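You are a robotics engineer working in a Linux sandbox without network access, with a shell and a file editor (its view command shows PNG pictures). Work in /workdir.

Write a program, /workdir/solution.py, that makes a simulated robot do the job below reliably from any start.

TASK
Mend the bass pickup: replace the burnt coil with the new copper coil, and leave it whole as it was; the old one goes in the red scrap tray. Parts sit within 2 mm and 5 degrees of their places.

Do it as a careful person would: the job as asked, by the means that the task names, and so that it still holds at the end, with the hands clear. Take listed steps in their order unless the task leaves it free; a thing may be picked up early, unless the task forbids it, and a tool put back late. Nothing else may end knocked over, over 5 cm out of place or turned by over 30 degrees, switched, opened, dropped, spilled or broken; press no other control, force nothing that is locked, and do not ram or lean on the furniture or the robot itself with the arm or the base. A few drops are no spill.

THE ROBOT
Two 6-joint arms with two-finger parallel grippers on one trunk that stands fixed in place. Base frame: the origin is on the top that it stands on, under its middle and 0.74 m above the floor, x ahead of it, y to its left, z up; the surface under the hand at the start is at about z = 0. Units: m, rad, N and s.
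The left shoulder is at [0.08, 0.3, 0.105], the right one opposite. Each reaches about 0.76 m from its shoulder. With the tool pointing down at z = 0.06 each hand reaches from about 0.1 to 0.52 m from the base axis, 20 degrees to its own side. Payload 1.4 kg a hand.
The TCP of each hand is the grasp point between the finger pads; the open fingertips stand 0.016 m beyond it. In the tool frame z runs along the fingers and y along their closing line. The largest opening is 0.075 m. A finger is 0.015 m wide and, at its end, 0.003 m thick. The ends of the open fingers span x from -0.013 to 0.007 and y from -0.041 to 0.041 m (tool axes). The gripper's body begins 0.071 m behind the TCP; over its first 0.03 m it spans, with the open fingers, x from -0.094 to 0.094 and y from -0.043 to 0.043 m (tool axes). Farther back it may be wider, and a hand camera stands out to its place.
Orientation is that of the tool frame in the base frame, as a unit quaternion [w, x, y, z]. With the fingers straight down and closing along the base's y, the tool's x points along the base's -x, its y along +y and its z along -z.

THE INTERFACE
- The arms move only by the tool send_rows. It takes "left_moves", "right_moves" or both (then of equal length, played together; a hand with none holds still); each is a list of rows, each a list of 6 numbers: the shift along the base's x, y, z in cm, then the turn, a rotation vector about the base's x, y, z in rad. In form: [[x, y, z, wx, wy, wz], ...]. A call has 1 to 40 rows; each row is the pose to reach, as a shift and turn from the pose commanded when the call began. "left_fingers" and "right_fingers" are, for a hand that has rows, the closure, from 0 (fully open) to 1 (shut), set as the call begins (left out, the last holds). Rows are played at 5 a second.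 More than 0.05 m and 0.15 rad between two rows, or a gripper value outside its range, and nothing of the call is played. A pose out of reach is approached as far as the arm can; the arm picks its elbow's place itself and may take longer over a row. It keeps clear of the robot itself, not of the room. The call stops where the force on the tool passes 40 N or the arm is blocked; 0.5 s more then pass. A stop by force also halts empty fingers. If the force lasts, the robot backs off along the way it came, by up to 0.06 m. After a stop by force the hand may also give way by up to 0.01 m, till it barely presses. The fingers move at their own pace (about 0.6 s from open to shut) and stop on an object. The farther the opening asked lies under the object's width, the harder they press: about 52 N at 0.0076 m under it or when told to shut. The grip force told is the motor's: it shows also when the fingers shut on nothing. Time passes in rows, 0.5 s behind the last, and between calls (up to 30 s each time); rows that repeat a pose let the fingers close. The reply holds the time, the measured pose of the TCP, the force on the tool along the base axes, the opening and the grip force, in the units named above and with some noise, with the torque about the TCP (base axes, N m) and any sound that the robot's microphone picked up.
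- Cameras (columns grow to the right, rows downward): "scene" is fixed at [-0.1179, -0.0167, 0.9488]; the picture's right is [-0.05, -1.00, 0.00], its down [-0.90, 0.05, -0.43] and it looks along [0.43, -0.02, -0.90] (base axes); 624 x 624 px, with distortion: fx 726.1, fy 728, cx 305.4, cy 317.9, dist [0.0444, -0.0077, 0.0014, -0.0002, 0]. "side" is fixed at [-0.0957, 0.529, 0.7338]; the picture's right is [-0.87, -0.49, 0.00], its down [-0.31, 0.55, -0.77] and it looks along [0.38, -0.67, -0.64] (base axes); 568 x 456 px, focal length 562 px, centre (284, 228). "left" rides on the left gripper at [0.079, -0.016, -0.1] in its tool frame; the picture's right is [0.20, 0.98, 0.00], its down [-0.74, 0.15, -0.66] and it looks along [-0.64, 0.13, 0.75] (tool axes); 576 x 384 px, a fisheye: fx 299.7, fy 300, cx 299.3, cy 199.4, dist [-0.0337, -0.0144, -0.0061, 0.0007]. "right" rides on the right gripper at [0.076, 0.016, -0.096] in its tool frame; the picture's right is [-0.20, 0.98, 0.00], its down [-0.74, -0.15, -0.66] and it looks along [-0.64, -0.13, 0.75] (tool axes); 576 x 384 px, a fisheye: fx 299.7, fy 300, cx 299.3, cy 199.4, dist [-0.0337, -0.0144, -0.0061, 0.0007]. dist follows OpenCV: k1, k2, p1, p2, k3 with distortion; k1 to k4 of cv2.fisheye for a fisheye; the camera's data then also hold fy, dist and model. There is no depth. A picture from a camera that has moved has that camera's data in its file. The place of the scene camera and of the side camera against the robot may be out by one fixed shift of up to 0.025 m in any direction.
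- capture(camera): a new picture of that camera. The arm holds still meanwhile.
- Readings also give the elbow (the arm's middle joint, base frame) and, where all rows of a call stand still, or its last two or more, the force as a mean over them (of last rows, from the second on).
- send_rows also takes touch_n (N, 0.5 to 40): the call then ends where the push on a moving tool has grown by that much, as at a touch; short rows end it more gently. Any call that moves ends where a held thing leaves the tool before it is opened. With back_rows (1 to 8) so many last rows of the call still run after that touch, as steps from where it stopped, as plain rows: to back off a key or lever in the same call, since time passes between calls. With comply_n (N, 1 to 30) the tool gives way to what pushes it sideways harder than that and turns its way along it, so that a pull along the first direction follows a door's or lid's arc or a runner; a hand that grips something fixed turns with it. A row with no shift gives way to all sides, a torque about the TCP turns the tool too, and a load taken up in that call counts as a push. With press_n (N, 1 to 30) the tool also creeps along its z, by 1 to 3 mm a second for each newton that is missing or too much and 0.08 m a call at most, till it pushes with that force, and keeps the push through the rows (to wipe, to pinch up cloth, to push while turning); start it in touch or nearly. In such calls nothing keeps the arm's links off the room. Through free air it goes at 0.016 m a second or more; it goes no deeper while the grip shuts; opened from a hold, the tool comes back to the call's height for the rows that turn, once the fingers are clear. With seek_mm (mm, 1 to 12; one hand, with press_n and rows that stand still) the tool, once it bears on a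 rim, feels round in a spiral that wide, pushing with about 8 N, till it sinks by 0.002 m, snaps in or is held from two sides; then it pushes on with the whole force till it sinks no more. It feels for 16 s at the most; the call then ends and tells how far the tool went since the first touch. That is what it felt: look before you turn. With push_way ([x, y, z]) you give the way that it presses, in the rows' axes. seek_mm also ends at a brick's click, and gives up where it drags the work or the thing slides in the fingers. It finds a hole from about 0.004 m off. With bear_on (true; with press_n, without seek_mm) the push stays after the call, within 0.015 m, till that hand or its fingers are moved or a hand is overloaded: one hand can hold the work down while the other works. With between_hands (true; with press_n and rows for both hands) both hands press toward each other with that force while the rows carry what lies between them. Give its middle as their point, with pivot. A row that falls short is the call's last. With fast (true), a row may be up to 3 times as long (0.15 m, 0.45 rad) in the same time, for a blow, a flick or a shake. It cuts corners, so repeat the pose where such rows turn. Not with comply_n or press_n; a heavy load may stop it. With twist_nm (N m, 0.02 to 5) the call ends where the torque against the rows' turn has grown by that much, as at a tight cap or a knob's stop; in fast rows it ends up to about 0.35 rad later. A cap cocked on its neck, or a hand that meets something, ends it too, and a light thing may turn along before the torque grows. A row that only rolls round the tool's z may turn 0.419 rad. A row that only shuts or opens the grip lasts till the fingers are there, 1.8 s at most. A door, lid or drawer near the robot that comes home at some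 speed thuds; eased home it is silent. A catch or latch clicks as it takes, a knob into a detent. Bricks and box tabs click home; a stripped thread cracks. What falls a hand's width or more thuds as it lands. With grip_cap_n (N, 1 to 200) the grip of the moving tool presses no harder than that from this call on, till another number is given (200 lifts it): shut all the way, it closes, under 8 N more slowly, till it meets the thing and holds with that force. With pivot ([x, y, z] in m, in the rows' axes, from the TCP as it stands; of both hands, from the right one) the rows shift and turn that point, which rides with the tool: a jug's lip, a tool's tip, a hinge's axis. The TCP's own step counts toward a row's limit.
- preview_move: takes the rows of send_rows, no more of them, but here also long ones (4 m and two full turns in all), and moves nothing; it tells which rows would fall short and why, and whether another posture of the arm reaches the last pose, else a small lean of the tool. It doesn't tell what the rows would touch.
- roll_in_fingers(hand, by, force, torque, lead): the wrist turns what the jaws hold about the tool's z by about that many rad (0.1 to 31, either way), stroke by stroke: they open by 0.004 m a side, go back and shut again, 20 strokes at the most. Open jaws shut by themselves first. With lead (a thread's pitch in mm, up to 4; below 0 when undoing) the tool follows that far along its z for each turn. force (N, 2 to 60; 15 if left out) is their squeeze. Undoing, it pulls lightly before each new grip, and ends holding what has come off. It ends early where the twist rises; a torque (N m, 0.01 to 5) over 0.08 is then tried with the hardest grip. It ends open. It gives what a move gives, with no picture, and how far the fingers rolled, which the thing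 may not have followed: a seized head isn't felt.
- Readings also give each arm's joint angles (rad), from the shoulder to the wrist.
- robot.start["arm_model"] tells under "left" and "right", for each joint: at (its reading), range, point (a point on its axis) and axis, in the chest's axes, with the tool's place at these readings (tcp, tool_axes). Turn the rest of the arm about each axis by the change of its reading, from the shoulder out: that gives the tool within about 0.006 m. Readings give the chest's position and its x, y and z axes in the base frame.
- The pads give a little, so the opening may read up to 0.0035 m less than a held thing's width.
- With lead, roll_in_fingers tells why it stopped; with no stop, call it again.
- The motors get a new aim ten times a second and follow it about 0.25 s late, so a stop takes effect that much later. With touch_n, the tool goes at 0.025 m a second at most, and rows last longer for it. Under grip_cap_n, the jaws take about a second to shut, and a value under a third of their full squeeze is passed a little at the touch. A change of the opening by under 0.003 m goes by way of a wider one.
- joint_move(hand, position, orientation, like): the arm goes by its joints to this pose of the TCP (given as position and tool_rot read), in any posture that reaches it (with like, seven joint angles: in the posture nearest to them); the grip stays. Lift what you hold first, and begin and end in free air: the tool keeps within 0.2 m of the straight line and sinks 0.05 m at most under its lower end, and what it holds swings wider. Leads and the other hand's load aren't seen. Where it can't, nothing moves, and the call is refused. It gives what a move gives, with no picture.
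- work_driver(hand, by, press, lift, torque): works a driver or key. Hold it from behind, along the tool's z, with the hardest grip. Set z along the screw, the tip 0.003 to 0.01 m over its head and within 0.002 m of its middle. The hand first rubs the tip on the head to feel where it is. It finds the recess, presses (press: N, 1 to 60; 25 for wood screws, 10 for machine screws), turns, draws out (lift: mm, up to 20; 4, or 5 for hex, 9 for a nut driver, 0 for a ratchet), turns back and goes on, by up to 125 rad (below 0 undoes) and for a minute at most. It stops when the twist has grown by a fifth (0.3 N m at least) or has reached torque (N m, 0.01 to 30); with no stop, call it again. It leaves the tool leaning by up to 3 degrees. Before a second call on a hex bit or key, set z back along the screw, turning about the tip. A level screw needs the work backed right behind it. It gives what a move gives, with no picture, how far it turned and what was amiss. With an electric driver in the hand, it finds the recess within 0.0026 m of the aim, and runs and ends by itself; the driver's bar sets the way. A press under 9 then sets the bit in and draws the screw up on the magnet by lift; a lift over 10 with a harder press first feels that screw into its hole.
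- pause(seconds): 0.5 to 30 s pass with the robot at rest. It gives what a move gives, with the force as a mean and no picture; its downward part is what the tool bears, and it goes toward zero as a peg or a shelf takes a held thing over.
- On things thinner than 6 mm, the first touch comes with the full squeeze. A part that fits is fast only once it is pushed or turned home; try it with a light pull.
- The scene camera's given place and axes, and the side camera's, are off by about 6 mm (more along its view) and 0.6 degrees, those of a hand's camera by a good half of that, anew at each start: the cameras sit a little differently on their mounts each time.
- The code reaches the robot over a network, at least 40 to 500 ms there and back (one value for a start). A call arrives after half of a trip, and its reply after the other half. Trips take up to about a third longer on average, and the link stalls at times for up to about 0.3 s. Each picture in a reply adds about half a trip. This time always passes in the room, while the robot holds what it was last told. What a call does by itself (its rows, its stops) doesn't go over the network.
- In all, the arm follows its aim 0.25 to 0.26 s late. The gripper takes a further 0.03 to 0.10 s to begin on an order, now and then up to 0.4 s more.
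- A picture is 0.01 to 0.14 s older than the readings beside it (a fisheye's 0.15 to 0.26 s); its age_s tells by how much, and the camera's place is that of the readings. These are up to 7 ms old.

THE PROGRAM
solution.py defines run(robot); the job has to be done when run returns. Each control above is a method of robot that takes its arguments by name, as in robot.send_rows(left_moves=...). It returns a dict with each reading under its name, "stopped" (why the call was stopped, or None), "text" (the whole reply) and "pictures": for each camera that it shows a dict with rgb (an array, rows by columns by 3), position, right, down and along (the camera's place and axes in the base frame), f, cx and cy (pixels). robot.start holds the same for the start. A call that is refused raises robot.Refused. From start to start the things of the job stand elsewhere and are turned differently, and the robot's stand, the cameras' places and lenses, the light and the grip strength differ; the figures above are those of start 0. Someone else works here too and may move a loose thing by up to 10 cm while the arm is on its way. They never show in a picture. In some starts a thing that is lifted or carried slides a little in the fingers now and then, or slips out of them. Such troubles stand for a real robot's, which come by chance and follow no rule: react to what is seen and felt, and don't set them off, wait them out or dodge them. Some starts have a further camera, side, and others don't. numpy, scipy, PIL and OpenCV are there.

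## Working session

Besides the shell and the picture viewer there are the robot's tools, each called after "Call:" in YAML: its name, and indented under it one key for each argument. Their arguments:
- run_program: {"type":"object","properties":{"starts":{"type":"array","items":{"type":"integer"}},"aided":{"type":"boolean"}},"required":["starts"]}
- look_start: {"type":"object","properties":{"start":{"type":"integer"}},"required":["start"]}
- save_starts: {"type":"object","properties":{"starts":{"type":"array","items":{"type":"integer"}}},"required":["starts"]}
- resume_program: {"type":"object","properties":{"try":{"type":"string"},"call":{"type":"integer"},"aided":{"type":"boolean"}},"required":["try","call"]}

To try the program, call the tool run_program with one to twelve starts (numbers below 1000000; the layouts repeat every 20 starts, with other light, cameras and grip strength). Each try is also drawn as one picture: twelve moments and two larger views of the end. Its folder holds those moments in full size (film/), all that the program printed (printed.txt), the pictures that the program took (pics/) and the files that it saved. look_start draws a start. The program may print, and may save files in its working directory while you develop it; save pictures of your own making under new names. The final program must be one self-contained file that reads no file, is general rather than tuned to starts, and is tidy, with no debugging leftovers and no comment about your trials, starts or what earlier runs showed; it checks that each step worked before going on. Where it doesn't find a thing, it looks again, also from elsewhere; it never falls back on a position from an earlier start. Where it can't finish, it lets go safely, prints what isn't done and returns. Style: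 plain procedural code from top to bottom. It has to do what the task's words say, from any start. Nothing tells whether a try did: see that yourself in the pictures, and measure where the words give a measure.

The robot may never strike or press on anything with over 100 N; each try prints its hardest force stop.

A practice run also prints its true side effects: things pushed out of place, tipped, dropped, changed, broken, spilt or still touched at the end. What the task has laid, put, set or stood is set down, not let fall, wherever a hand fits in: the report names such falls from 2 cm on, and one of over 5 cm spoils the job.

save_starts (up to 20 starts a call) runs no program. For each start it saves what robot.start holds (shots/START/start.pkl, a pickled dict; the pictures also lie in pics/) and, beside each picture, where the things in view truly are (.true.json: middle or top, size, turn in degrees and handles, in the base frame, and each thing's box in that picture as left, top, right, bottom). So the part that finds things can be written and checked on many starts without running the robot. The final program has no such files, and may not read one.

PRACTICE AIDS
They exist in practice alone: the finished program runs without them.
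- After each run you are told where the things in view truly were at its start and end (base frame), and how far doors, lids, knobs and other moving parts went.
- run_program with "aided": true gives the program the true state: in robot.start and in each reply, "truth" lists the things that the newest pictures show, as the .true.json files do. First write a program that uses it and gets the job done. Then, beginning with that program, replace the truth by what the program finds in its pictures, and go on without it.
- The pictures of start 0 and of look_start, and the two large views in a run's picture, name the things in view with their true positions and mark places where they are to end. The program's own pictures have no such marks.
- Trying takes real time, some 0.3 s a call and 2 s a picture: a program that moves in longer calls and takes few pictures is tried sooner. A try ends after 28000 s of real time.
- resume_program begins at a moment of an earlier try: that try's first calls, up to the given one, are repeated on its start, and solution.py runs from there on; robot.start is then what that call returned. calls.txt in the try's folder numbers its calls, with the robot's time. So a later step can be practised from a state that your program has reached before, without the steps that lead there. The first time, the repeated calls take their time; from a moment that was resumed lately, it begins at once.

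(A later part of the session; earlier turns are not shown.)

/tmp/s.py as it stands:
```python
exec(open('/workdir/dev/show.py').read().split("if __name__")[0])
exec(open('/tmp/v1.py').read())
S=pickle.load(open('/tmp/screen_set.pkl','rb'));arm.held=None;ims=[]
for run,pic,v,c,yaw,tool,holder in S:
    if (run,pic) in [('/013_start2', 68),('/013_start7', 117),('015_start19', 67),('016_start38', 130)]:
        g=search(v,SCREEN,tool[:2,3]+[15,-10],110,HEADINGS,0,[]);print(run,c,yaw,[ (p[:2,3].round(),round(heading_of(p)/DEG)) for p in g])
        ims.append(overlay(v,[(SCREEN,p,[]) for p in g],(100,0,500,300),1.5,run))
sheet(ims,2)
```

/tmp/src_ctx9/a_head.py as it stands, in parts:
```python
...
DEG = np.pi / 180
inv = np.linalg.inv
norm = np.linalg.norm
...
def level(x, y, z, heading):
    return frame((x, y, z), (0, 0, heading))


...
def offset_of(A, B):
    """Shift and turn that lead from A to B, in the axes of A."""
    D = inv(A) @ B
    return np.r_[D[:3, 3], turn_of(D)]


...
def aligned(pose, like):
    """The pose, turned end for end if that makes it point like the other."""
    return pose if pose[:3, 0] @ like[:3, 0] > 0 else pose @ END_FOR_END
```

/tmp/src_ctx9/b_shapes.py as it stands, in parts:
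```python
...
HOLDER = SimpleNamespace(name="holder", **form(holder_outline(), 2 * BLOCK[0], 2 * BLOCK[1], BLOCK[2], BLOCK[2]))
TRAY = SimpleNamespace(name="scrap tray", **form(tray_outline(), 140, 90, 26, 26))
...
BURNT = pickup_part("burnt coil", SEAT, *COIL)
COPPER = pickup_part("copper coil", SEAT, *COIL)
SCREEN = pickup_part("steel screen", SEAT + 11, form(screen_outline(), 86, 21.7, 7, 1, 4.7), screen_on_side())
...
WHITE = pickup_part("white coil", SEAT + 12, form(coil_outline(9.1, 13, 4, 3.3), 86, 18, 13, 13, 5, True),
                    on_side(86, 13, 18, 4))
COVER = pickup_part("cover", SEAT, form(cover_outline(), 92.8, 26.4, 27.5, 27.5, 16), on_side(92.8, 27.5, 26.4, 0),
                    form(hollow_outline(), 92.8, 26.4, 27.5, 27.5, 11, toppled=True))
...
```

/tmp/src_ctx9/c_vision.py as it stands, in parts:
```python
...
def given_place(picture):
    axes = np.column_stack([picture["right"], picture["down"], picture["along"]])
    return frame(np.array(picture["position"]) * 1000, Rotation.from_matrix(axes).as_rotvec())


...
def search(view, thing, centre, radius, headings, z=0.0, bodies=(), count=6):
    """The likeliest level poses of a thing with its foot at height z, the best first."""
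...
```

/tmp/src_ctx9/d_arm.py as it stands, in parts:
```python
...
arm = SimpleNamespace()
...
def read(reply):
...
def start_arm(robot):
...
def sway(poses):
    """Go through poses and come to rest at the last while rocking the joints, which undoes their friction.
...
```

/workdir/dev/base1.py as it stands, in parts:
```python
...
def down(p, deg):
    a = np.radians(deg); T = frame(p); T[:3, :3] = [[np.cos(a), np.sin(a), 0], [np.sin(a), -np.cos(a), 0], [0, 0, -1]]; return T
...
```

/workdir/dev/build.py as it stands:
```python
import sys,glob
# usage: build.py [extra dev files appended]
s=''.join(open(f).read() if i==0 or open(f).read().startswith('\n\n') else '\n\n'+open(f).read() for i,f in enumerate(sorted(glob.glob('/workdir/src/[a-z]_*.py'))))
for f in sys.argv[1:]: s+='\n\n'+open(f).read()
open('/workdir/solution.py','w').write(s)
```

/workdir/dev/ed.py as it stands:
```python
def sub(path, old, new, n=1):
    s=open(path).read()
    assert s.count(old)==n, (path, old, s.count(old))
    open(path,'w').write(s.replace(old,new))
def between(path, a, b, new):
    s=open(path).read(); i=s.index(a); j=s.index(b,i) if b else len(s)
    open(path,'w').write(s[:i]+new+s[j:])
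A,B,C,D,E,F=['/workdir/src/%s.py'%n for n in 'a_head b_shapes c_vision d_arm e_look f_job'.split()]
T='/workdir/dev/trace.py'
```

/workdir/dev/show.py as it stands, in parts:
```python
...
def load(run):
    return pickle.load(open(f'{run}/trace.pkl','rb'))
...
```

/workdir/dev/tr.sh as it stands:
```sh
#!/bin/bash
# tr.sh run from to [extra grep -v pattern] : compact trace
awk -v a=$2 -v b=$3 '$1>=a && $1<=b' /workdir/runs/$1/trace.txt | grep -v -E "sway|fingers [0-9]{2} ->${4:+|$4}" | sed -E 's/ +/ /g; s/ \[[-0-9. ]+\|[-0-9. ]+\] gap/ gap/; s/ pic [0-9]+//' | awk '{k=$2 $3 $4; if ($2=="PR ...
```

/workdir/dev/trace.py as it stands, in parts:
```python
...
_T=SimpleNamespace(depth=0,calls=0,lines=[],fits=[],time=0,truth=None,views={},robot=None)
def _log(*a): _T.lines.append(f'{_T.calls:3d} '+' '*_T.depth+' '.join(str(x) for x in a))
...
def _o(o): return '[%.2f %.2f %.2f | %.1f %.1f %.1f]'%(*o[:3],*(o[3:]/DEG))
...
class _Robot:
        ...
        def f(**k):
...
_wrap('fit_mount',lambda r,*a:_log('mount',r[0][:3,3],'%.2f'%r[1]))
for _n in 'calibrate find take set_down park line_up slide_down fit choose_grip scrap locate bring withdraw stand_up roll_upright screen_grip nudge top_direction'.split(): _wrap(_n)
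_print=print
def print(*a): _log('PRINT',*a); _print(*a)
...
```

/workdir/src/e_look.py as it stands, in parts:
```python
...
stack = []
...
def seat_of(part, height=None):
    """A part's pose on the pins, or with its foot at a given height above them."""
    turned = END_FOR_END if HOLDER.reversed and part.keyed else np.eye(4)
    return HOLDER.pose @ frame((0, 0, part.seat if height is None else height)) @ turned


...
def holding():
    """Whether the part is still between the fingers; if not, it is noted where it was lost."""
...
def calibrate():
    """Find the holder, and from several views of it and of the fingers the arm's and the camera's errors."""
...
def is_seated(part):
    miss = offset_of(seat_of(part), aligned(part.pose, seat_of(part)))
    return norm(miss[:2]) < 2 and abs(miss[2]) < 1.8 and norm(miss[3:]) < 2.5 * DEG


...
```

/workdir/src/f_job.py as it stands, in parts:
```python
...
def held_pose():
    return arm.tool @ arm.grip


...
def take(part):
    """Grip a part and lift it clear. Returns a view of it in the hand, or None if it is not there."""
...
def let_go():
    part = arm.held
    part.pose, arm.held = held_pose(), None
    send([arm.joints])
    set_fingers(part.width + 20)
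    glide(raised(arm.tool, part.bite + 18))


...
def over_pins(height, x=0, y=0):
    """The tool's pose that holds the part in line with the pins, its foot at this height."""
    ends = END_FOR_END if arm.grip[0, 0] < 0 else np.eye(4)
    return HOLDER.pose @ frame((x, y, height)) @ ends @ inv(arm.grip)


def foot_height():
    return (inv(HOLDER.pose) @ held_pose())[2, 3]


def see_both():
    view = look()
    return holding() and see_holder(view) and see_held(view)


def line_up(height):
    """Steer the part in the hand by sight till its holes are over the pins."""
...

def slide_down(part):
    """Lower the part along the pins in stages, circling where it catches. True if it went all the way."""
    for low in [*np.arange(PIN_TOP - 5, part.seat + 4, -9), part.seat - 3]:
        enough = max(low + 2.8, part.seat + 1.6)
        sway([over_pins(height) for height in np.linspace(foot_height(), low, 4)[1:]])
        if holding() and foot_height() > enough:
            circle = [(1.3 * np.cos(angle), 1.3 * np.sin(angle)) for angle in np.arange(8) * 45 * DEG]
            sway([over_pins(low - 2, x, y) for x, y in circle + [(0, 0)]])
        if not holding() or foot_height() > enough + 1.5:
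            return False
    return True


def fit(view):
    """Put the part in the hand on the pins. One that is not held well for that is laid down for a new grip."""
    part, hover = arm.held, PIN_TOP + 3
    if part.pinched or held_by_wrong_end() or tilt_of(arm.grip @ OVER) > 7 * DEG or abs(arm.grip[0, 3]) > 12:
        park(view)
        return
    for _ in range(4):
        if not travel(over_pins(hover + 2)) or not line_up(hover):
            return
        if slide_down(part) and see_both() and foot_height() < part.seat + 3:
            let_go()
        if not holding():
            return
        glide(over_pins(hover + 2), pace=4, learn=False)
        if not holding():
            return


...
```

```bash
cd /workdir && cat > dev/seated.py <<'EOF'
import pickle,sys,glob,re,numpy as np
out={}
for run in sorted(sum((glob.glob('/workdir/runs/'+a+'*') for a in sys.argv[1:]),[])):
    try: L=open(run+'/trace.txt').read().split('\n')
    except: continue
    fs=pickle.load(open(run+'/trace.pkl','rb'))
    for i,l in enumerate(L):
        if '< slide_down True' in l:
            rel=[]
            for m in L[i+1:i+22]:
                if '> bring' in m or '> take' in m or 'line_up' in m: break
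                g=re.search(r'see (.*?) pic (\d+).*rel\[(\S+) (\S+) (\S+) \| (\S+) (\S+) (\S+)\]',m)
                if g: rel.append((g[1],int(g[2]),np.array(g.groups()[2:],float),'grip' in m))
            if not rel: continue
            name=rel[0][0]; key={'white coil':'white','steel screen':'screen'}.get(name,name)
            h=[r for r in rel if r[3]]; f=[r for r in rel if not r[3]]
            if not h or not f: continue
            tr=[t for x in fs if x['pic'][0]==f[0][1] for t in x['truth'] or [] if key in t['name']]
            out.setdefault(name,[]).append((run.split('/')[-1],h[-1][2],f[0][2],tr[0]['foot_top_z'] if tr else None,tr[0]['centre'] if tr else None))
for n,v in out.items():
    H=np.array([x[1] for x in v]);F=np.array([x[2] for x in v])
    print('==',n,len(v),'held mean',H.mean(0).round(2),'sd',H.std(0).round(2),'free mean',F.mean(0).round(2),'sd',F.std(0).round(2))
    for x in sorted(v,key=lambda x:-np.hypot(*x[2][:2]))[:8]: print('  ',x[0],x[1][:3],x[2][:3],x[3],x[4])
    print('   foot z',np.unique([x[3][0] for x in v if x[3]],return_counts=True))
EOF
python3 dev/seated.py 018 022 026 027 032 033 040
```

```text
== copper coil 75 held mean [ 0.17  0.21 25.17  0.25  0.   -0.06] sd [0.84 0.33 1.05 0.23 1.11 0.3 ] free mean [ 0.04  0.34 24.94 -0.05  0.3  -0.09] sd [0.36 0.41 0.83 0.09 0.37 0.36]
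   033_start139 [ 0.28  0.71 25.77] [ 0.81  1.   26.46] [0.025, 0.036] [0.319, -0.115, 0.031]
   033_start128 [ 0.11  0.78 24.91] [ 0.53  0.98 25.98] [0.025, 0.036] [0.319, -0.215, 0.031]
   032_start112 [ 0.29  0.74 24.99] [ 0.35  1.03 25.75] [0.025, 0.036] [0.319, -0.115, 0.031]
   032_start107 [ 1.34  0.18 26.32] [ 0.77  0.75 25.83] [0.025, 0.036] [0.269, -0.115, 0.031]
   018_start35 [ 0.81  0.39 25.98] [ 0.45  0.87 25.45] [0.025, 0.036] [0.269, -0.115, 0.031]
   040_start147 [-0.74  0.64 24.43] [-0.62  0.74 24.5 ] [0.025, 0.036] [0.269, -0.115, 0.031]
   026_start69 [ 0.38  0.45 25.77] [ 0.61  0.74 25.99] [0.025, 0.036] [0.269, -0.115, 0.031]
   033_start130 [-0.25  0.45 25.35] [ 0.07  0.9  25.68] [0.025, 0.036] [0.269, -0.115, 0.031]
   foot z (array([0.025]), array([75]))
== steel screen 71 held mean [-4.400e-01  2.400e-01  3.519e+01  1.500e-01  3.200e-01  3.000e-02] sd [0.28 0.33 0.42 0.23 0.37 0.17] free mean [-0.22  0.31 35.37  0.09  0.32 -0.05] sd [0.27 0.29 0.2  0.13 0.24 0.15]
   026_start75 [-1.36  0.68 34.85] [-1.04  0.75 35.5 ] [0.036, 0.043] [0.269, -0.115, 0.04]
   040_start147 [-1.07  0.61 35.2 ] [-0.89  0.74 35.13] [0.036, 0.043] [0.269, -0.115, 0.04]
   033_start137 [-0.99  0.73 33.54] [-0.82  0.67 35.3 ] [0.036, 0.043] [0.269, -0.115, 0.04]
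   026_start69 [-1.13  0.58 35.06] [-0.91  0.27 35.1 ] [0.036, 0.043] [0.269, -0.115, 0.04]
   022_start32 [-0.9   0.06 35.49] [-0.86  0.33 35.58] [0.036, 0.043] [0.319, -0.115, 0.04]
   026_start68 [-0.79  0.83 34.81] [-0.53  0.73 35.33] [0.036, 0.043] [0.319, -0.215, 0.04]
   033_start127 [-0.92  0.55 35.18] [-0.64  0.57 35.48] [0.036, 0.043] [0.269, -0.115, 0.04]
   040_start142 [-0.41  0.84 34.59] [-0.1   0.84 35.04] [0.036, 0.043] [0.319, -0.215, 0.04]
   foot z (array([0.036]), array([71]))
== white coil 71 held mean [ 0.21  0.22 37.17  0.27 -0.34 -0.06] sd [0.39 0.3  0.42 0.19 0.3  0.19] free mean [ 0.23  0.28 37.17  0.04 -0.39 -0.09] sd [0.33 0.27 0.18 0.06 0.15 0.14]
   022_start61 [ 0.72  0.71 37.38] [ 0.68  0.64 37.63] [0.037, 0.05] [0.269, -0.115, 0.044]
   018_start51 [ 1.01  0.11 37.18] [ 0.87  0.25 37.39] [0.037, 0.05] [0.269, -0.115, 0.044]
   026_start69 [-0.36  0.65 36.77] [-0.42  0.71 37.03] [0.037, 0.05] [0.269, -0.115, 0.044]
   022_start65 [-0.36  0.42 37.19] [-0.29  0.77 36.95] [0.037, 0.05] [0.269, -0.115, 0.044]
   040_start147 [ 0.49  0.54 36.93] [ 0.59  0.55 37.38] [0.037, 0.05] [0.269, -0.115, 0.044]
   022_start74 [ 0.58  0.45 37.43] [ 0.53  0.58 37.5 ] [0.037, 0.05] [0.269, -0.115, 0.044]
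   040_start143 [ 0.6   0.35 37.69] [ 0.66  0.41 37.23] [0.037, 0.05] [0.319, -0.165, 0.044]
   033_start127 [ 0.58  0.42 36.99] [ 0.58  0.51 37.22] [0.037, 0.05] [0.269, -0.115, 0.044]
   foot z (array([0.037]), array([71]))
== cover 71 held mean [-2.100e-01  1.500e-01  2.483e+01  1.900e-01  2.000e-02  1.300e-01] sd [0.35 0.2  0.47 0.19 0.18 0.17] free mean [-8.000e-02  1.600e-01  2.504e+01 -4.000e-02  1.000e-02  1.500e-01] sd [0.28 0.15 0.5  0.08 0.08 0.17]
   040_start148 [ 1.75 -0.76 25.76] [ 1.79 -0.76 25.84] [0.027, 0.054] [0.318, -0.217, 0.04]
   033_start127 [-0.23  0.66 25.84] [-0.16  0.56 25.87] [0.027, 0.054] [0.269, -0.115, 0.04]
   040_start144 [-0.68  0.06 25.49] [-0.53  0.24 25.88] [0.027, 0.054] [0.269, -0.115, 0.04]
   018_start48 [ 0.13  0.16 25.73] [-0.47  0.26 26.24] [0.027, 0.054] [0.319, -0.215, 0.04]
   033_start128 [ 1.49 -0.83 26.04] [-0.51  0.08 26.16] [0.027, 0.054] [0.319, -0.215, 0.04]
   022_start63 [-0.41  0.17 24.65] [-0.39  0.18 24.84] [0.025, 0.053] [0.319, -0.165, 0.039]
   026_start57 [-0.31  0.21 25.58] [-0.14  0.4  25.84] [0.027, 0.054] [0.269, -0.115, 0.04]
   033_start135 [-0.33 -0.05 25.74] [-0.41 -0.07 25.91] [0.027, 0.054] [0.269, -0.115, 0.04]
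   foot z (array([0.025, 0.027]), array([55, 16]))
```

```bash
cd /workdir && cat >> dev/seated.py <<'EOF'
v=out['cover']
for z in (0.025,0.027):
    w=[x for x in v if x[3] and x[3][0]==z]
    print(z,'held z',np.sort([x[1][2] for x in w]).round(1)); print(z,'free z',np.sort([x[2][2] for x in w]).round(1))
    print('  xy mean',np.mean([x[2][:2] for x in w],0).round(2),np.std([x[2][:2] for x in w],0).round(2))
for x in v:
    if x[3][0]>0.026: print(x[0],x[1],x[2],x[4])
EOF
python3 dev/seated.py 018 022 026 027 032 033 040 | tail -28; W=200 dev/tr.sh 040_start148 200 211 NOTHING; W=200 dev/tr.sh 040_start140 214 224 NOTHING
```

```text
 24.6 24.6 24.6 24.6 24.6 24.6 24.7 24.7 24.7 24.7 24.7 24.7 24.7 24.7
 24.7 24.7 24.8 24.8 24.8 24.8 24.8 24.8 24.9 24.9 24.9 25.  25. ]
0.025 free z [24.4 24.5 24.5 24.5 24.5 24.5 24.6 24.6 24.6 24.6 24.7 24.7 24.7 24.7
 24.7 24.7 24.7 24.7 24.7 24.7 24.8 24.8 24.8 24.8 24.8 24.8 24.8 24.8
 24.8 24.8 24.8 24.8 24.9 24.9 24.9 24.9 24.9 24.9 24.9 24.9 24.9 24.9
 24.9 24.9 24.9 24.9 24.9 24.9 25.  25.  25.  25.  25.  25.  25.1]
  xy mean [-0.12  0.16] [0.1  0.06]
0.027 held z [25.3 25.4 25.4 25.5 25.6 25.6 25.6 25.6 25.6 25.7 25.7 25.7 25.7 25.8
 25.8 26. ]
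0.027 free z [25.6 25.7 25.8 25.8 25.8 25.9 25.9 25.9 25.9 25.9 25.9 26.  26.  26.
 26.2 26.2]
  xy mean [0.04 0.16] [0.53 0.29]
018_start48 [ 0.13  0.16 25.73  0.1  -0.1  -0.  ] [-0.47  0.26 26.24 -0.1  -0.1   0.2 ] [0.319, -0.215, 0.04]
022_start72 [-1.200e-01  2.000e-02  2.571e+01  5.000e-01 -2.000e-01 -1.000e-01] [-2.00e-02 -1.40e-01  2.59e+01 -0.00e+00  1.00e-01 -0.00e+00] [0.319, -0.115, 0.04]
026_start57 [-0.31  0.21 25.58  0.1   0.2   0.3 ] [-0.14  0.4  25.84  0.    0.    0.4 ] [0.269, -0.115, 0.04]
026_start79 [-0.05  0.43 25.55  0.5  -0.1   0.2 ] [-1.000e-02  3.700e-01  2.568e+01 -2.000e-01  1.000e-01  3.000e-01] [0.319, -0.115, 0.04]
032_start100 [-0.15  0.19 25.39  0.6   0.4   0.3 ] [-2.000e-02  3.500e-01  2.592e+01 -1.000e-01  1.000e-01  4.000e-01] [0.269, -0.115, 0.04]
032_start107 [ 0.11  0.4  25.63  0.1  -0.1   0.2 ] [ 0.23  0.3  25.92 -0.1  -0.    0.2 ] [0.269, -0.115, 0.04]
032_start114 [ 3.000e-02 -1.000e-02  2.533e+01  3.000e-01 -3.000e-01  2.000e-01] [ 0.3   0.17 25.56  0.    0.1   0.1 ] [0.269, -0.115, 0.04]
033_start127 [-0.23  0.66 25.84  0.1   0.2   0.2 ] [-0.16  0.56 25.87 -0.2   0.1   0.2 ] [0.269, -0.115, 0.04]
033_start128 [ 1.49 -0.83 26.04  0.2  -0.    0.1 ] [-0.51  0.08 26.16 -0.1  -0.1   0.3 ] [0.319, -0.215, 0.04]
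033_start131 [ 0.08  0.39 25.42  0.4  -0.   -0.3 ] [ 0.28  0.29 25.83 -0.1   0.1  -0.3 ] [0.269, -0.115, 0.04]
033_start135 [-0.33 -0.05 25.74  0.2  -0.1   0.  ] [-0.41 -0.07 25.91 -0.    0.1   0.2 ] [0.269, -0.115, 0.04]
040_start140 [1.500e-01 2.000e-02 2.573e+01 2.000e-01 2.000e-01 1.000e-01] [ 0.13  0.21 26.05 -0.1  -0.1   0.2 ] [0.269, -0.115, 0.04]
040_start141 [ 0.04 -0.07 25.63  0.3   0.6   0.1 ] [ 0.18  0.19 26.02  0.   -0.1   0.2 ] [0.269, -0.115, 0.04]
040_start144 [-0.68  0.06 25.49  0.5   0.    0.1 ] [-0.53  0.24 25.88 -0.2   0.1   0.1 ] [0.269, -0.115, 0.04]
040_start148 [ 1.75 -0.76 25.76  0.5  -0.1   0.3 ] [ 1.79 -0.76 25.84  0.1   0.1   0.3 ] [0.318, -0.217, 0.04]
040_start150 [ 0.21  0.28 25.57  0.2   0.7   0.2 ] [ 0.07  0.15 26.01 -0.1  -0.    0.3 ] [0.269, -0.115, 0.04]
200 see holder (310.2 -219.9 0.1 h-90.9 t0.1) 96/100 
200 see cover (310.9 -220.3 55.8 h-90.9 t0.2) rel[0.47 0.80 55.69 | 0.1 0.1 -0.0] grip[-1.51 -0.09 -31.32 | -0.1 1.6 -0.1] true [320, -216, 70] -90.0 0
203 < line_up True
203 > slide_down cover
206 < slide_down True
207 see holder (310.4 -219.1 -0.2 h-90.7 t0.1) 90/96 
207 see cover (309.6 -220.9 25.6 h-90.5 t0.5) rel[1.75 -0.76 25.76 | 0.5 -0.1 0.3] grip[-1.34 -0.10 -31.10 | -0.1 1.7 0.0] true [318, -217, 40] -90.0 0
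210 move (310.0 -220.8 91.1 h-90.5 t1.8) gap 46.1 t 476
210 > locate cover
211 see holder (310.2 -219.6 0.7 h-90.8 t0.1) 98/99 
211 see cover (309.4 -221.3 26.5 h-90.5 t0.2) 83/100 rel[1.79 -0.76 25.84 | 0.1 0.1 0.3] true [318, -217, 40] -90.0 0
211 > bring burnt coil scrap is_scrapped
211 > locate burnt coil
215 see holder (278.0 -119.6 -0.0 h-90.3 t0.1) 96/100 
215 see cover (278.1 -119.4 55.3 h-90.3 t0.3) rel[-0.33 0.11 55.32 | 0.2 -0.3 0.0] grip[-0.11 -0.02 -28.16 | 0.0 -0.3 -0.1] true [269, -115, 70] -90.0 0
215 < line_up True
215 > slide_down cover
219 < slide_down True
220 see holder (278.1 -119.5 -0.2 h-90.4 t0.1) 91/94 
220 see cover (278.2 -119.7 25.6 h-90.3 t0.3) rel[0.15 0.02 25.73 | 0.2 0.2 0.1] grip[0.03 -0.01 -28.04 | -0.0 -0.2 -0.0] true [269, -116, 40] -90.0 0
223 move (278.2 -120.0 87.8 h-90.3 t0.5) gap 46.2 t 439
223 > locate cover
224 see holder (277.4 -120.4 0.2 h-90.4 t0.1) 96/90 
224 see cover (277.6 -120.5 26.3 h-90.2 t0.3) 90/100 rel[0.13 0.21 26.05 | -0.1 -0.1 0.2] true [269, -115, 40] -90.0 0
224 > bring burnt coil scrap is_scrapped
224 > locate burnt coil
```

```bash
cd /workdir
cat > dev/exp_seat.py <<'EOF'

def _truth_z():
    for t in _T.truth or []:
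        if 'cover' in t['name']: return t['foot_top_z'][0]
def _state(tag):
    ok=see_both()
    o=offset_of(seat_of(COVER),aligned(held_pose(),HOLDER.pose))
    _log('EXP',tag,ok,_o(o),_truth_z(),'F',_T.F)
    return _truth_z()
def _run(robot):
    start_arm(robot)
    arm.mount, arm.held = inv(arm.tool) @ given_place(robot.start["pictures"]["right"]), None
    HOLDER.pose = None
    HOLDER.reversed = HOLDER.known = False
    stack[:] = [BURNT, SCREEN, WHITE, COVER]
    calibrate()
    for part in stack: part.pose = seat_of(part)
    TRAY.pose=level(900,900,0,0); COPPER.pose=level(900,700,0,0)
    rng=np.random.default_rng(int(arm.offsets[2]*1e6)%1000)
    take(COVER); part=COVER
    line_up(55); slide_down(part); _state('first')
    n=int(rng.integers(3))
    for k in range(12):
        if not holding(): break
        a=rng.uniform(0,6.28); x,y=np.cos(a)*1.6,np.sin(a)*1.0
        sway([over_pins(part.seat+6,x,y)]); sway([over_pins(h,x,y) for h in (part.seat+3,part.seat,part.seat-3)])
        if not holding() or _state('lowered')<0.026: continue
        way='ABC'[n%3]; n+=1
        for j in range(3):
            if way=='A':
                r=1.0
                sway([over_pins(part.seat-3,r*np.cos(t),r*np.sin(t)) for t in np.arange(8)*45*DEG]+[over_pins(part.seat-3)])
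            if way=='B':
                rep=arm.robot.send_rows(right_moves=[[0]*6]*2,press_n=4,seek_mm=2); read(rep); arm.command=arm.joints.copy(); arm.doubt=np.full(6,0.5)
                _log('EXP seek',[l for l in rep['text'].split('\n') if 'seek' in l.lower() or 'felt' in l.lower()])
            if way=='C':
                sway([over_pins(part.seat+4)]); sway([over_pins(h) for h in (part.seat+2,part.seat,part.seat-3)])
            if not holding() or _state(way+str(j))<0.026: break
    if holding(): let_go()
EOF
python3 dev/build.py dev/trace.py dev/exp_seat.py
```

```text
(no output)
```

Call:
run_program:
  starts: [148,140,128,141]
  aided: true

```text
start 148: the program ran to its end; ended at 232 s after 82 calls; force stops 0; side effects: none; picture: runs/041_start148/film.png
truly, at the start (base frame, m): copper coil middle [0.411, -0.236, 0.006], turned 97.0 degrees; white taped coil middle [0.319, -0.215, 0.044], turned -90.0 degrees; blue pickup cover middle [0.319, -0.215, 0.039], turned -90.0 degrees; scrap top [0.334, -0.375, 0.004], turned 0.0 degrees; amplifier chassis middle [0.334, 0.4, 0.063], turned -90.0 degrees; red scrap tray middle [0.334, -0.375, 0.013], turned 0.0 degrees; valve shield middle [0.429, 0.175, 0.03], turned -90.0 degrees; green pilot jewel middle [0.369, 0.175, 0.009], turned -90.0 degrees; valve shield middle [0.489, 0.175, 0.03], turned -90.0 degrees; pointer knob middle [0.309, 0.175, 0.008], turned -100.0 degrees; valve shield middle [0.429, 0.119, 0.03], turned -90.0 degrees; pickup leaflet middle [0.597, -0.178, 0.133], turned -96.0 degrees; pointer knob middle [0.249, 0.175, 0.008], turned -70.0 degrees; pointer knob middle [0.309, 0.119, 0.008], turned -145.0 degrees; amplifier leaflet middle [0.633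, 0.4, 0.133], turned -90.0 degrees; valve shield middle [0.429, 0.063, 0.03], turned -90.0 degrees
truly, at the end (base frame, m): copper coil middle [0.411, -0.236, 0.006], turned 97.0 degrees; blue pickup cover middle [0.319, -0.215, 0.039], turned -90.0 degrees; scrap top [0.334, -0.375, 0.004], turned 0.0 degrees; amplifier chassis middle [0.334, 0.4, 0.063], turned -90.0 degrees; valve shield middle [0.429, 0.175, 0.03], turned -90.0 degrees; red scrap tray middle [0.334, -0.375, 0.013], turned 0.0 degrees; green pilot jewel middle [0.369, 0.175, 0.009], turned -90.0 degrees; valve shield middle [0.489, 0.175, 0.03], turned -90.0 degrees; pointer knob middle [0.309, 0.175, 0.008], turned -100.0 degrees; valve shield middle [0.429, 0.119, 0.03], turned -90.0 degrees; pointer knob middle [0.249, 0.175, 0.008], turned -70.0 degrees; pointer knob middle [0.309, 0.119, 0.008], turned -145.0 degrees; amplifier leaflet middle [0.633, 0.4, 0.133], turned -90.0 degrees; valve shield middle [0.429, 0.063, 0.03], turned -90.0 degrees; pointer knob middle [0.249, 0.119, 0.008], turned -125.0 degrees; red fuse cap middle [0.369, 0.063, 0.01], turned -90.0 degrees

start 140: the program ran to its end; ended at 199 s after 76 calls; force stops 0; side effects: none; picture: runs/041_start140/film.png
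truly, at the start (base frame, m): copper coil middle [0.146, -0.047, 0.006], turned 101.0 degrees; white taped coil middle [0.269, -0.115, 0.044], turned -90.0 degrees; blue pickup cover middle [0.269, -0.115, 0.039], turned -90.0 degrees; scrap top [0.284, -0.275, 0.004], turned 0.0 degrees; valve shield middle [0.379, 0.275, 0.03], turned -90.0 degrees; valve shield middle [0.439, 0.275, 0.03], turned -90.0 degrees; valve shield middle [0.379, 0.219, 0.03], turned -90.0 degrees; green pilot jewel middle [0.319, 0.275, 0.009], turned -90.0 degrees; valve shield middle [0.379, 0.163, 0.03], turned -90.0 degrees; red scrap tray middle [0.284, -0.275, 0.013], turned 0.0 degrees; pointer knob middle [0.259, 0.275, 0.008], turned -100.0 degrees; red fuse cap middle [0.319, 0.163, 0.01], turned -90.0 degrees; pointer knob middle [0.259, 0.219, 0.008], turned -145.0 degrees; red patch plug middle [0.31, -0.422, 0.007], turned -90.0 degrees; pointer knob middle [0.259, 0.163, 0.008], turned -60.0 degrees; pointer knob middle [0.199, 0.275, 0.008], turned -70.0 degrees
truly, at the end (base frame, m): copper coil middle [0.146, -0.047, 0.006], turned 101.0 degrees; blue pickup cover middle [0.269, -0.115, 0.039], turned -90.0 degrees; scrap top [0.284, -0.275, 0.004], turned 0.0 degrees; valve shield middle [0.379, 0.275, 0.03], turned -90.0 degrees; valve shield middle [0.439, 0.275, 0.03], turned -90.0 degrees; valve shield middle [0.379, 0.219, 0.03], turned -90.0 degrees; green pilot jewel middle [0.319, 0.275, 0.009], turned -90.0 degrees; valve shield middle [0.379, 0.163, 0.03], turned -90.0 degrees; pointer knob middle [0.259, 0.275, 0.008], turned -100.0 degrees; red scrap tray middle [0.284, -0.275, 0.013], turned 0.0 degrees; red fuse cap middle [0.319, 0.163, 0.01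], turned -90.0 degrees; pointer knob middle [0.259, 0.219, 0.008], turned -145.0 degrees; pointer knob middle [0.259, 0.163, 0.008], turned -60.0 degrees; pointer knob middle [0.199, 0.275, 0.008], turned -70.0 degrees; amplifier chassis middle [0.284, 0.5, 0.063], turned -90.0 degrees; pointer knob middle [0.199, 0.219, 0.008], turned -125.0 degrees

start 128: the program ran to its end; ended at 226 s after 84 calls; force stops 0; side effects: none; picture: runs/041_start128/film.png
truly, at the start (base frame, m): copper coil middle [0.411, -0.236, 0.006], turned 97.0 degrees; white taped coil middle [0.319, -0.215, 0.044], turned -90.0 degrees; blue pickup cover middle [0.319, -0.215, 0.039], turned -90.0 degrees; scrap top [0.334, -0.375, 0.004], turned 0.0 degrees; amplifier chassis middle [0.334, 0.4, 0.063], turned -90.0 degrees; red scrap tray middle [0.334, -0.375, 0.013], turned 0.0 degrees; valve shield middle [0.429, 0.175, 0.03], turned -90.0 degrees; green pilot jewel middle [0.369, 0.175, 0.009], turned -90.0 degrees; valve shield middle [0.489, 0.175, 0.03], turned -90.0 degrees; pointer knob middle [0.309, 0.175, 0.008], turned -100.0 degrees; valve shield middle [0.429, 0.119, 0.03], turned -90.0 degrees; pickup leaflet middle [0.597, -0.178, 0.133], turned -96.0 degrees; pointer knob middle [0.249, 0.175, 0.008], turned -70.0 degrees; pointer knob middle [0.309, 0.119, 0.008], turned -145.0 degrees; amplifier leaflet middle [0.633, 0.4, 0.133], turned -90.0 degrees; valve shield middle [0.429, 0.063, 0.03], turned -90.0 degrees
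truly, at the end (base frame, m): copper coil middle [0.411, -0.236, 0.006], turned 97.0 degrees; blue pickup cover middle [0.319, -0.215, 0.039], turned -90.0 degrees; scrap top [0.334, -0.375, 0.004], turned 0.0 degrees; amplifier chassis middle [0.334, 0.4, 0.063], turned -90.0 degrees; valve shield middle [0.429, 0.175, 0.03], turned -90.0 degrees; red scrap tray middle [0.334, -0.375, 0.013], turned 0.0 degrees; green pilot jewel middle [0.369, 0.175, 0.009], turned -90.0 degrees; valve shield middle [0.489, 0.175, 0.03], turned -90.0 degrees; pointer knob middle [0.309, 0.175, 0.008], turned -100.0 degrees; valve shield middle [0.429, 0.119, 0.03], turned -90.0 degrees; pointer knob middle [0.249, 0.175, 0.008], turned -70.0 degrees; pointer knob middle [0.309, 0.119, 0.008], turned -145.0 degrees; amplifier leaflet middle [0.633, 0.4, 0.133], turned -90.0 degrees; valve shield middle [0.429, 0.063, 0.03], turned -90.0 degrees; pointer knob middle [0.249, 0.119, 0.008], turned -125.0 degrees; red fuse cap middle [0.369, 0.063, 0.01], turned -90.0 degrees

start 141: the program ran to its end; ended at 233 s after 88 calls; force stops 0; side effects: none; picture: runs/041_start141/film.png
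truly, at the start (base frame, m): copper coil middle [0.157, -0.118, 0.006], turned 14.0 degrees; white taped coil middle [0.269, -0.115, 0.044], turned -90.0 degrees; blue pickup cover middle [0.269, -0.115, 0.039], turned -90.0 degrees; scrap top [0.339, 0.042, 0.004], turned -1.0 degrees; valve shield middle [0.379, 0.275, 0.03], turned -90.0 degrees; valve shield middle [0.439, 0.275, 0.03], turned -90.0 degrees; valve shield middle [0.379, 0.219, 0.03], turned -90.0 degrees; green pilot jewel middle [0.319, 0.275, 0.009], turned -90.0 degrees; valve shield middle [0.379, 0.163, 0.03], turned -90.0 degrees; pointer knob middle [0.259, 0.275, 0.008], turned -100.0 degrees; red fuse cap middle [0.319, 0.163, 0.01], turned -90.0 degrees; pointer knob middle [0.259, 0.219, 0.008], turned -145.0 degrees; red patch plug middle [0.31, -0.422, 0.007], turned -90.0 degrees; pointer knob middle [0.259, 0.163, 0.008], turned -60.0 degrees; pointer knob middle [0.199, 0.275, 0.008], turned -70.0 degrees; red patch plug middle [0.31, -0.464, 0.007], turned -90.0 degrees
truly, at the end (base frame, m): copper coil middle [0.157, -0.118, 0.006], turned 14.0 degrees; white taped coil middle [0.269, -0.115, 0.044], turned -90.0 degrees; blue pickup cover middle [0.269, -0.115, 0.039], turned -90.0 degrees; scrap top [0.339, 0.042, 0.004], turned -1.0 degrees; valve shield middle [0.379, 0.275, 0.03], turned -90.0 degrees; valve shield middle [0.439, 0.275, 0.03], turned -90.0 degrees; valve shield middle [0.379, 0.219, 0.03], turned -90.0 degrees; green pilot jewel middle [0.319, 0.275, 0.009], turned -90.0 degrees; valve shield middle [0.379, 0.163, 0.03], turned -90.0 degrees; pointer knob middle [0.259, 0.275, 0.008], turned -100.0 degrees; red fuse cap middle [0.319, 0.163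, 0.01], turned -90.0 degrees; red scrap tray middle [0.339, 0.042, 0.013], turned -1.0 degrees; pointer knob middle [0.259, 0.219, 0.008], turned -145.0 degrees; pointer knob middle [0.259, 0.163, 0.008], turned -60.0 degrees; pointer knob middle [0.199, 0.275, 0.008], turned -70.0 degrees; amplifier chassis middle [0.284, 0.5, 0.063], turned -90.0 degrees
```

```bash
cd /workdir && for r in runs/041*; do echo $r; grep EXP $r/trace.txt | cut -c1-170; done
```

```text
runs/041_start128
 43 EXP first True [-0.31 0.08 -0.32 | -0.1 -0.1 -0.2] 0.025 F [-0.4, 0.3, 0.9]
 46 EXP lowered True [-0.30 0.12 -0.27 | 0.0 0.0 -0.2] 0.025 F [-2.1, 0.8, -0.6]
 49 EXP lowered True [-0.29 0.19 -0.31 | 0.1 -0.0 -0.3] 0.025 F [-0.8, 0.6, -0.3]
 52 EXP lowered True [-0.34 0.05 -0.31 | -0.1 0.0 -0.1] 0.025 F [0.5, 1.2, 0.8]
 55 EXP lowered True [-0.29 0.07 -0.35 | -0.1 -0.1 -0.1] 0.025 F [-1.5, 0.0, -0.3]
 58 EXP lowered True [-0.33 0.07 -0.33 | -0.0 -0.0 -0.2] 0.025 F [1.4, 0.5, 1.6]
 61 EXP lowered True [-0.38 0.11 -0.35 | -0.1 0.0 -0.2] 0.025 F [0.0, 0.8, 1.1]
 64 EXP lowered True [-0.07 0.24 0.70 | 0.1 0.1 0.1] 0.026 F [0.7, -0.1, 0.3]
 65 EXP seek []
 66 EXP B0 True [-0.26 0.08 -0.27 | 0.1 -0.1 0.2] 0.025 F [-0.6, 0.6, 0.7]
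 69 EXP lowered True [-0.28 0.07 -0.34 | -0.0 -0.1 0.1] 0.025 F [-1.1, -0.8, 2.5]
 72 EXP lowered True [-0.33 0.06 -0.32 | -0.3 -0.0 0.2] 0.025 F [-0.9, 0.1, 2.4]
 75 EXP lowered True [-0.29 0.07 -0.25 | -0.2 -0.1 0.1] 0.025 F [0.4, 0.5, 1.7]
 78 EXP lowered True [-0.22 0.10 -0.20 | -0.1 -0.1 0.1] 0.025 F [-0.4, -0.1, 1.6]
 81 EXP lowered True [-0.32 0.28 -0.20 | 0.2 -0.0 0.1] 0.025 F [-0.6, -0.2, 1.5]
runs/041_start140
 37 EXP first True [-0.23 0.28 -0.32 | 0.5 -0.2 0.2] 0.025 F [1.5, -0.7, 0.1]
 40 EXP lowered True [-0.45 0.34 -0.44 | 0.4 0.2 0.2] 0.025 F [0.3, -0.9, 0.7]
 43 EXP lowered True [-0.39 0.27 -0.48 | 0.5 -0.0 0.2] 0.025 F [1.0, 1.2, 0.1]
 46 EXP lowered True [-0.36 0.25 -0.43 | 0.2 -0.1 0.2] 0.025 F [1.1, -0.2, 0.9]
 49 EXP lowered True [-0.34 0.43 -0.34 | 0.6 0.0 0.1] 0.025 F [0.4, -0.6, -1.2]
 52 EXP lowered True [-0.42 0.41 -0.46 | 0.7 0.1 0.1] 0.025 F [0.6, 1.0, 1.9]
 55 EXP lowered True [-0.32 0.38 -0.34 | 0.6 -0.0 0.1] 0.025 F [-0.2, -0.1, 0.9]
 58 EXP lowered True [-0.44 0.31 -0.46 | 0.4 0.2 0.2] 0.025 F [0.4, -1.6, -0.4]
 61 EXP lowered True [-0.27 0.29 -0.32 | 0.5 -0.1 0.2] 0.025 F [0.7, 1.8, 1.2]
 64 EXP lowered True [-0.45 0.27 -0.37 | 0.2 0.3 0.2] 0.025 F [-0.2, -0.4, -0.8]
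 67 EXP lowered True [-0.44 0.31 -0.47 | 0.3 0.1 0.2] 0.025 F [-0.9, 0.5, 0.4]
 70 EXP lowered True [-0.35 0.23 -0.46 | 0.2 -0.1 0.1] 0.025 F [1.1, 0.9, 0.7]
 73 EXP lowered True [-0.37 0.46 -0.33 | 0.5 0.1 0.2] 0.025 F [0.6, -1.3, -0.9]
runs/041_start141
 45 EXP first True [0.30 0.41 0.65 | 0.3 0.2 -0.1] 0.026 F [-0.9, -0.2, 0.6]
 48 EXP lowered True [0.34 0.22 0.71 | 0.1 0.3 -0.1] 0.026 F [-0.1, 0.0, 2.2]
 50 EXP A0 True [-0.14 0.16 -0.08 | 0.2 -0.0 0.0] 0.025 F [0.5, 1.5, -0.5]
 53 EXP lowered True [-0.19 0.05 -0.12 | -0.1 0.1 0.1] 0.025 F [0.4, 1.2, 1.1]
 56 EXP lowered True [-0.12 0.11 -0.08 | -0.0 0.0 -0.4] 0.025 F [-1.4, -1.0, 0.0]
 59 EXP lowered True [0.23 0.09 0.71 | 0.0 0.1 0.1] 0.026 F [-0.1, 0.3, 1.7]
 60 EXP seek []
 61 EXP B0 True [-0.22 0.13 -0.20 | 0.1 0.1 0.1] 0.025 F [0.9, 0.9, 1.7]
 64 EXP lowered True [-0.10 0.11 -0.18 | 0.2 -0.2 0.0] 0.025 F [-0.2, -0.9, -0.1]
 67 EXP lowered True [-0.09 0.12 -0.16 | 0.1 -0.1 0.0] 0.025 F [0.6, 2.1, 3.1]
 70 EXP lowered True [-0.02 0.13 -0.04 | 0.1 -0.2 -0.0] 0.025 F [-1.4, -0.2, 0.7]
 73 EXP lowered True [-0.10 0.19 -0.12 | 0.2 -0.1 -0.0] 0.025 F [-1.2, -0.6, 1.8]
 76 EXP lowered True [-0.17 0.24 -0.15 | 0.2 -0.0 0.0] 0.025 F [-1.1, -1.0, 0.8]
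 79 EXP lowered True [-0.22 0.13 -0.26 | 0.1 -0.0 -0.1] 0.025 F [0.3, -0.2, 4.0]
 82 EXP lowered True [-0.08 0.08 -0.14 | -0.1 -0.1 0.0] 0.025 F [0.1, -0.1, 2.4]
 85 EXP lowered True [-0.17 0.05 -0.30 | -0.1 -0.1 -0.0] 0.025 F [0.2, 0.5, 2.1]
runs/041_start148
 43 EXP first True [-0.26 0.30 -0.43 | 0.5 -0.1 -0.0] 0.025 F [-0.4, -0.4, 0.5]
 46 EXP lowered True [-0.28 0.22 -0.47 | 0.2 -0.1 0.0] 0.025 F [-0.8, -0.2, -0.5]
 49 EXP lowered True [-0.33 0.13 -0.49 | -0.0 -0.0 0.0] 0.025 F [-1.2, 1.2, -0.3]
 52 EXP lowered True [-0.28 0.13 -0.41 | 0.0 -0.0 -0.3] 0.025 F [-1.2, -0.5, 1.2]
 55 EXP lowered True [-0.32 0.25 -0.47 | -0.0 -0.2 -0.3] 0.025 F [-1.8, 0.0, -0.8]
 58 EXP lowered True [-0.35 0.38 -0.45 | 0.5 -0.1 -0.4] 0.025 F [-1.0, 0.1, 0.3]
 61 EXP lowered True [-0.16 0.34 -0.20 | 0.4 -0.2 -0.4] 0.025 F [-0.4, -0.6, 0.5]
 64 EXP lowered True [-0.32 0.24 -0.52 | 0.2 -0.1 0.0] 0.025 F [1.4, -0.6, 1.1]
 67 EXP lowered True [-0.28 0.17 -0.39 | 0.1 -0.1 -0.1] 0.025 F [-0.6, 0.1, 1.0]
 70 EXP lowered True [-0.24 0.07 -0.38 | -0.1 -0.2 -0.1] 0.025 F [0.6, -0.1, 1.4]
 73 EXP lowered True [-0.37 0.22 -0.40 | 0.0 0.0 0.1] 0.025 F [1.0, 0.1, -0.3]
 76 EXP lowered True [-0.29 0.26 -0.42 | 0.3 -0.1 0.0] 0.025 F [-1.9, 0.0, -0.7]
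 79 EXP lowered True [-0.34 0.15 -0.37 | -0.1 -0.0 0.1] 0.025 F [-1.2, 0.5, -1.0]
```

```bash
cd /workdir && python3 - <<'EOF'
exec(open('dev/ed.py').read())
sub(F,"""def slide_down(part):
""","""def circle_at(height):
    \"\"\"Circle with the part in the hand pushed toward this height, so that its holes find the pins.\"\"\"
    circle = [(1.3 * np.cos(angle), 1.3 * np.sin(angle)) for angle in np.arange(8) * 45 * DEG]
    sway([over_pins(height, x, y) for x, y in circle + [(0, 0)]])


def slide_down(part):
""")
sub(F,"""            circle = [(1.3 * np.cos(angle), 1.3 * np.sin(angle)) for angle in np.arange(8) * 45 * DEG]
            sway([over_pins(low - 2, x, y) for x, y in circle + [(0, 0)]])
""","""            circle_at(low - 2)
""")
sub(F,"""def fit(view):
""","""def press_home(part):
    \"\"\"Work the cover off the tips of the pins, which it meets only at the end. True if the part is seen to be down.\"\"\"
    for _ in range(3):
        if not see_both():
            return False
        if part is not COVER or foot_height() < part.seat + 0.2:
            return foot_height() < part.seat + 3
        circle_at(part.seat - 5)
    return see_both() and norm(offset_of(seat_of(part), held_pose())[:3]) < 1.4


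def fit(view):
""")
sub(F,"        if slide_down(part) and see_both() and foot_height() < part.seat + 3:","        if slide_down(part) and press_home(part):")
sub(E,"    return norm(miss[:2]) < 2 and abs(miss[2]) < 1.8 and norm(miss[3:]) < 2.5 * DEG","    return norm(miss[:2]) < (1.2 if part is COVER else 2) and abs(miss[2]) < 1.8 and norm(miss[3:]) < 2.5 * DEG")
sub(T,"line_up slide_down","line_up slide_down press_home circle_at")
s=open('dev/exp_seat.py').read()
a=s.index("    n=int(rng"); b=s.index("    if holding(): let_go()")
s=s[:a]+"""    for k in range(12):
        if not holding(): break
        a=rng.uniform(0,6.28); x,y=np.cos(a)*2.2,np.sin(a)*1.2
        sway([over_pins(part.seat+6,x,y)]); sway([over_pins(h,x,y) for h in (part.seat+3,part.seat+0.5)])
        if not holding() or _state('lowered')<0.026: continue
        c=_T.calls; r=press_home(part); _log('EXP home',r,_T.calls-c,_truth_z(),_T.F)
"""+s[b:]
open('dev/exp_seat.py','w').write(s)
EOF
python3 dev/build.py dev/trace.py dev/exp_seat.py
```

```text
(no output)
```

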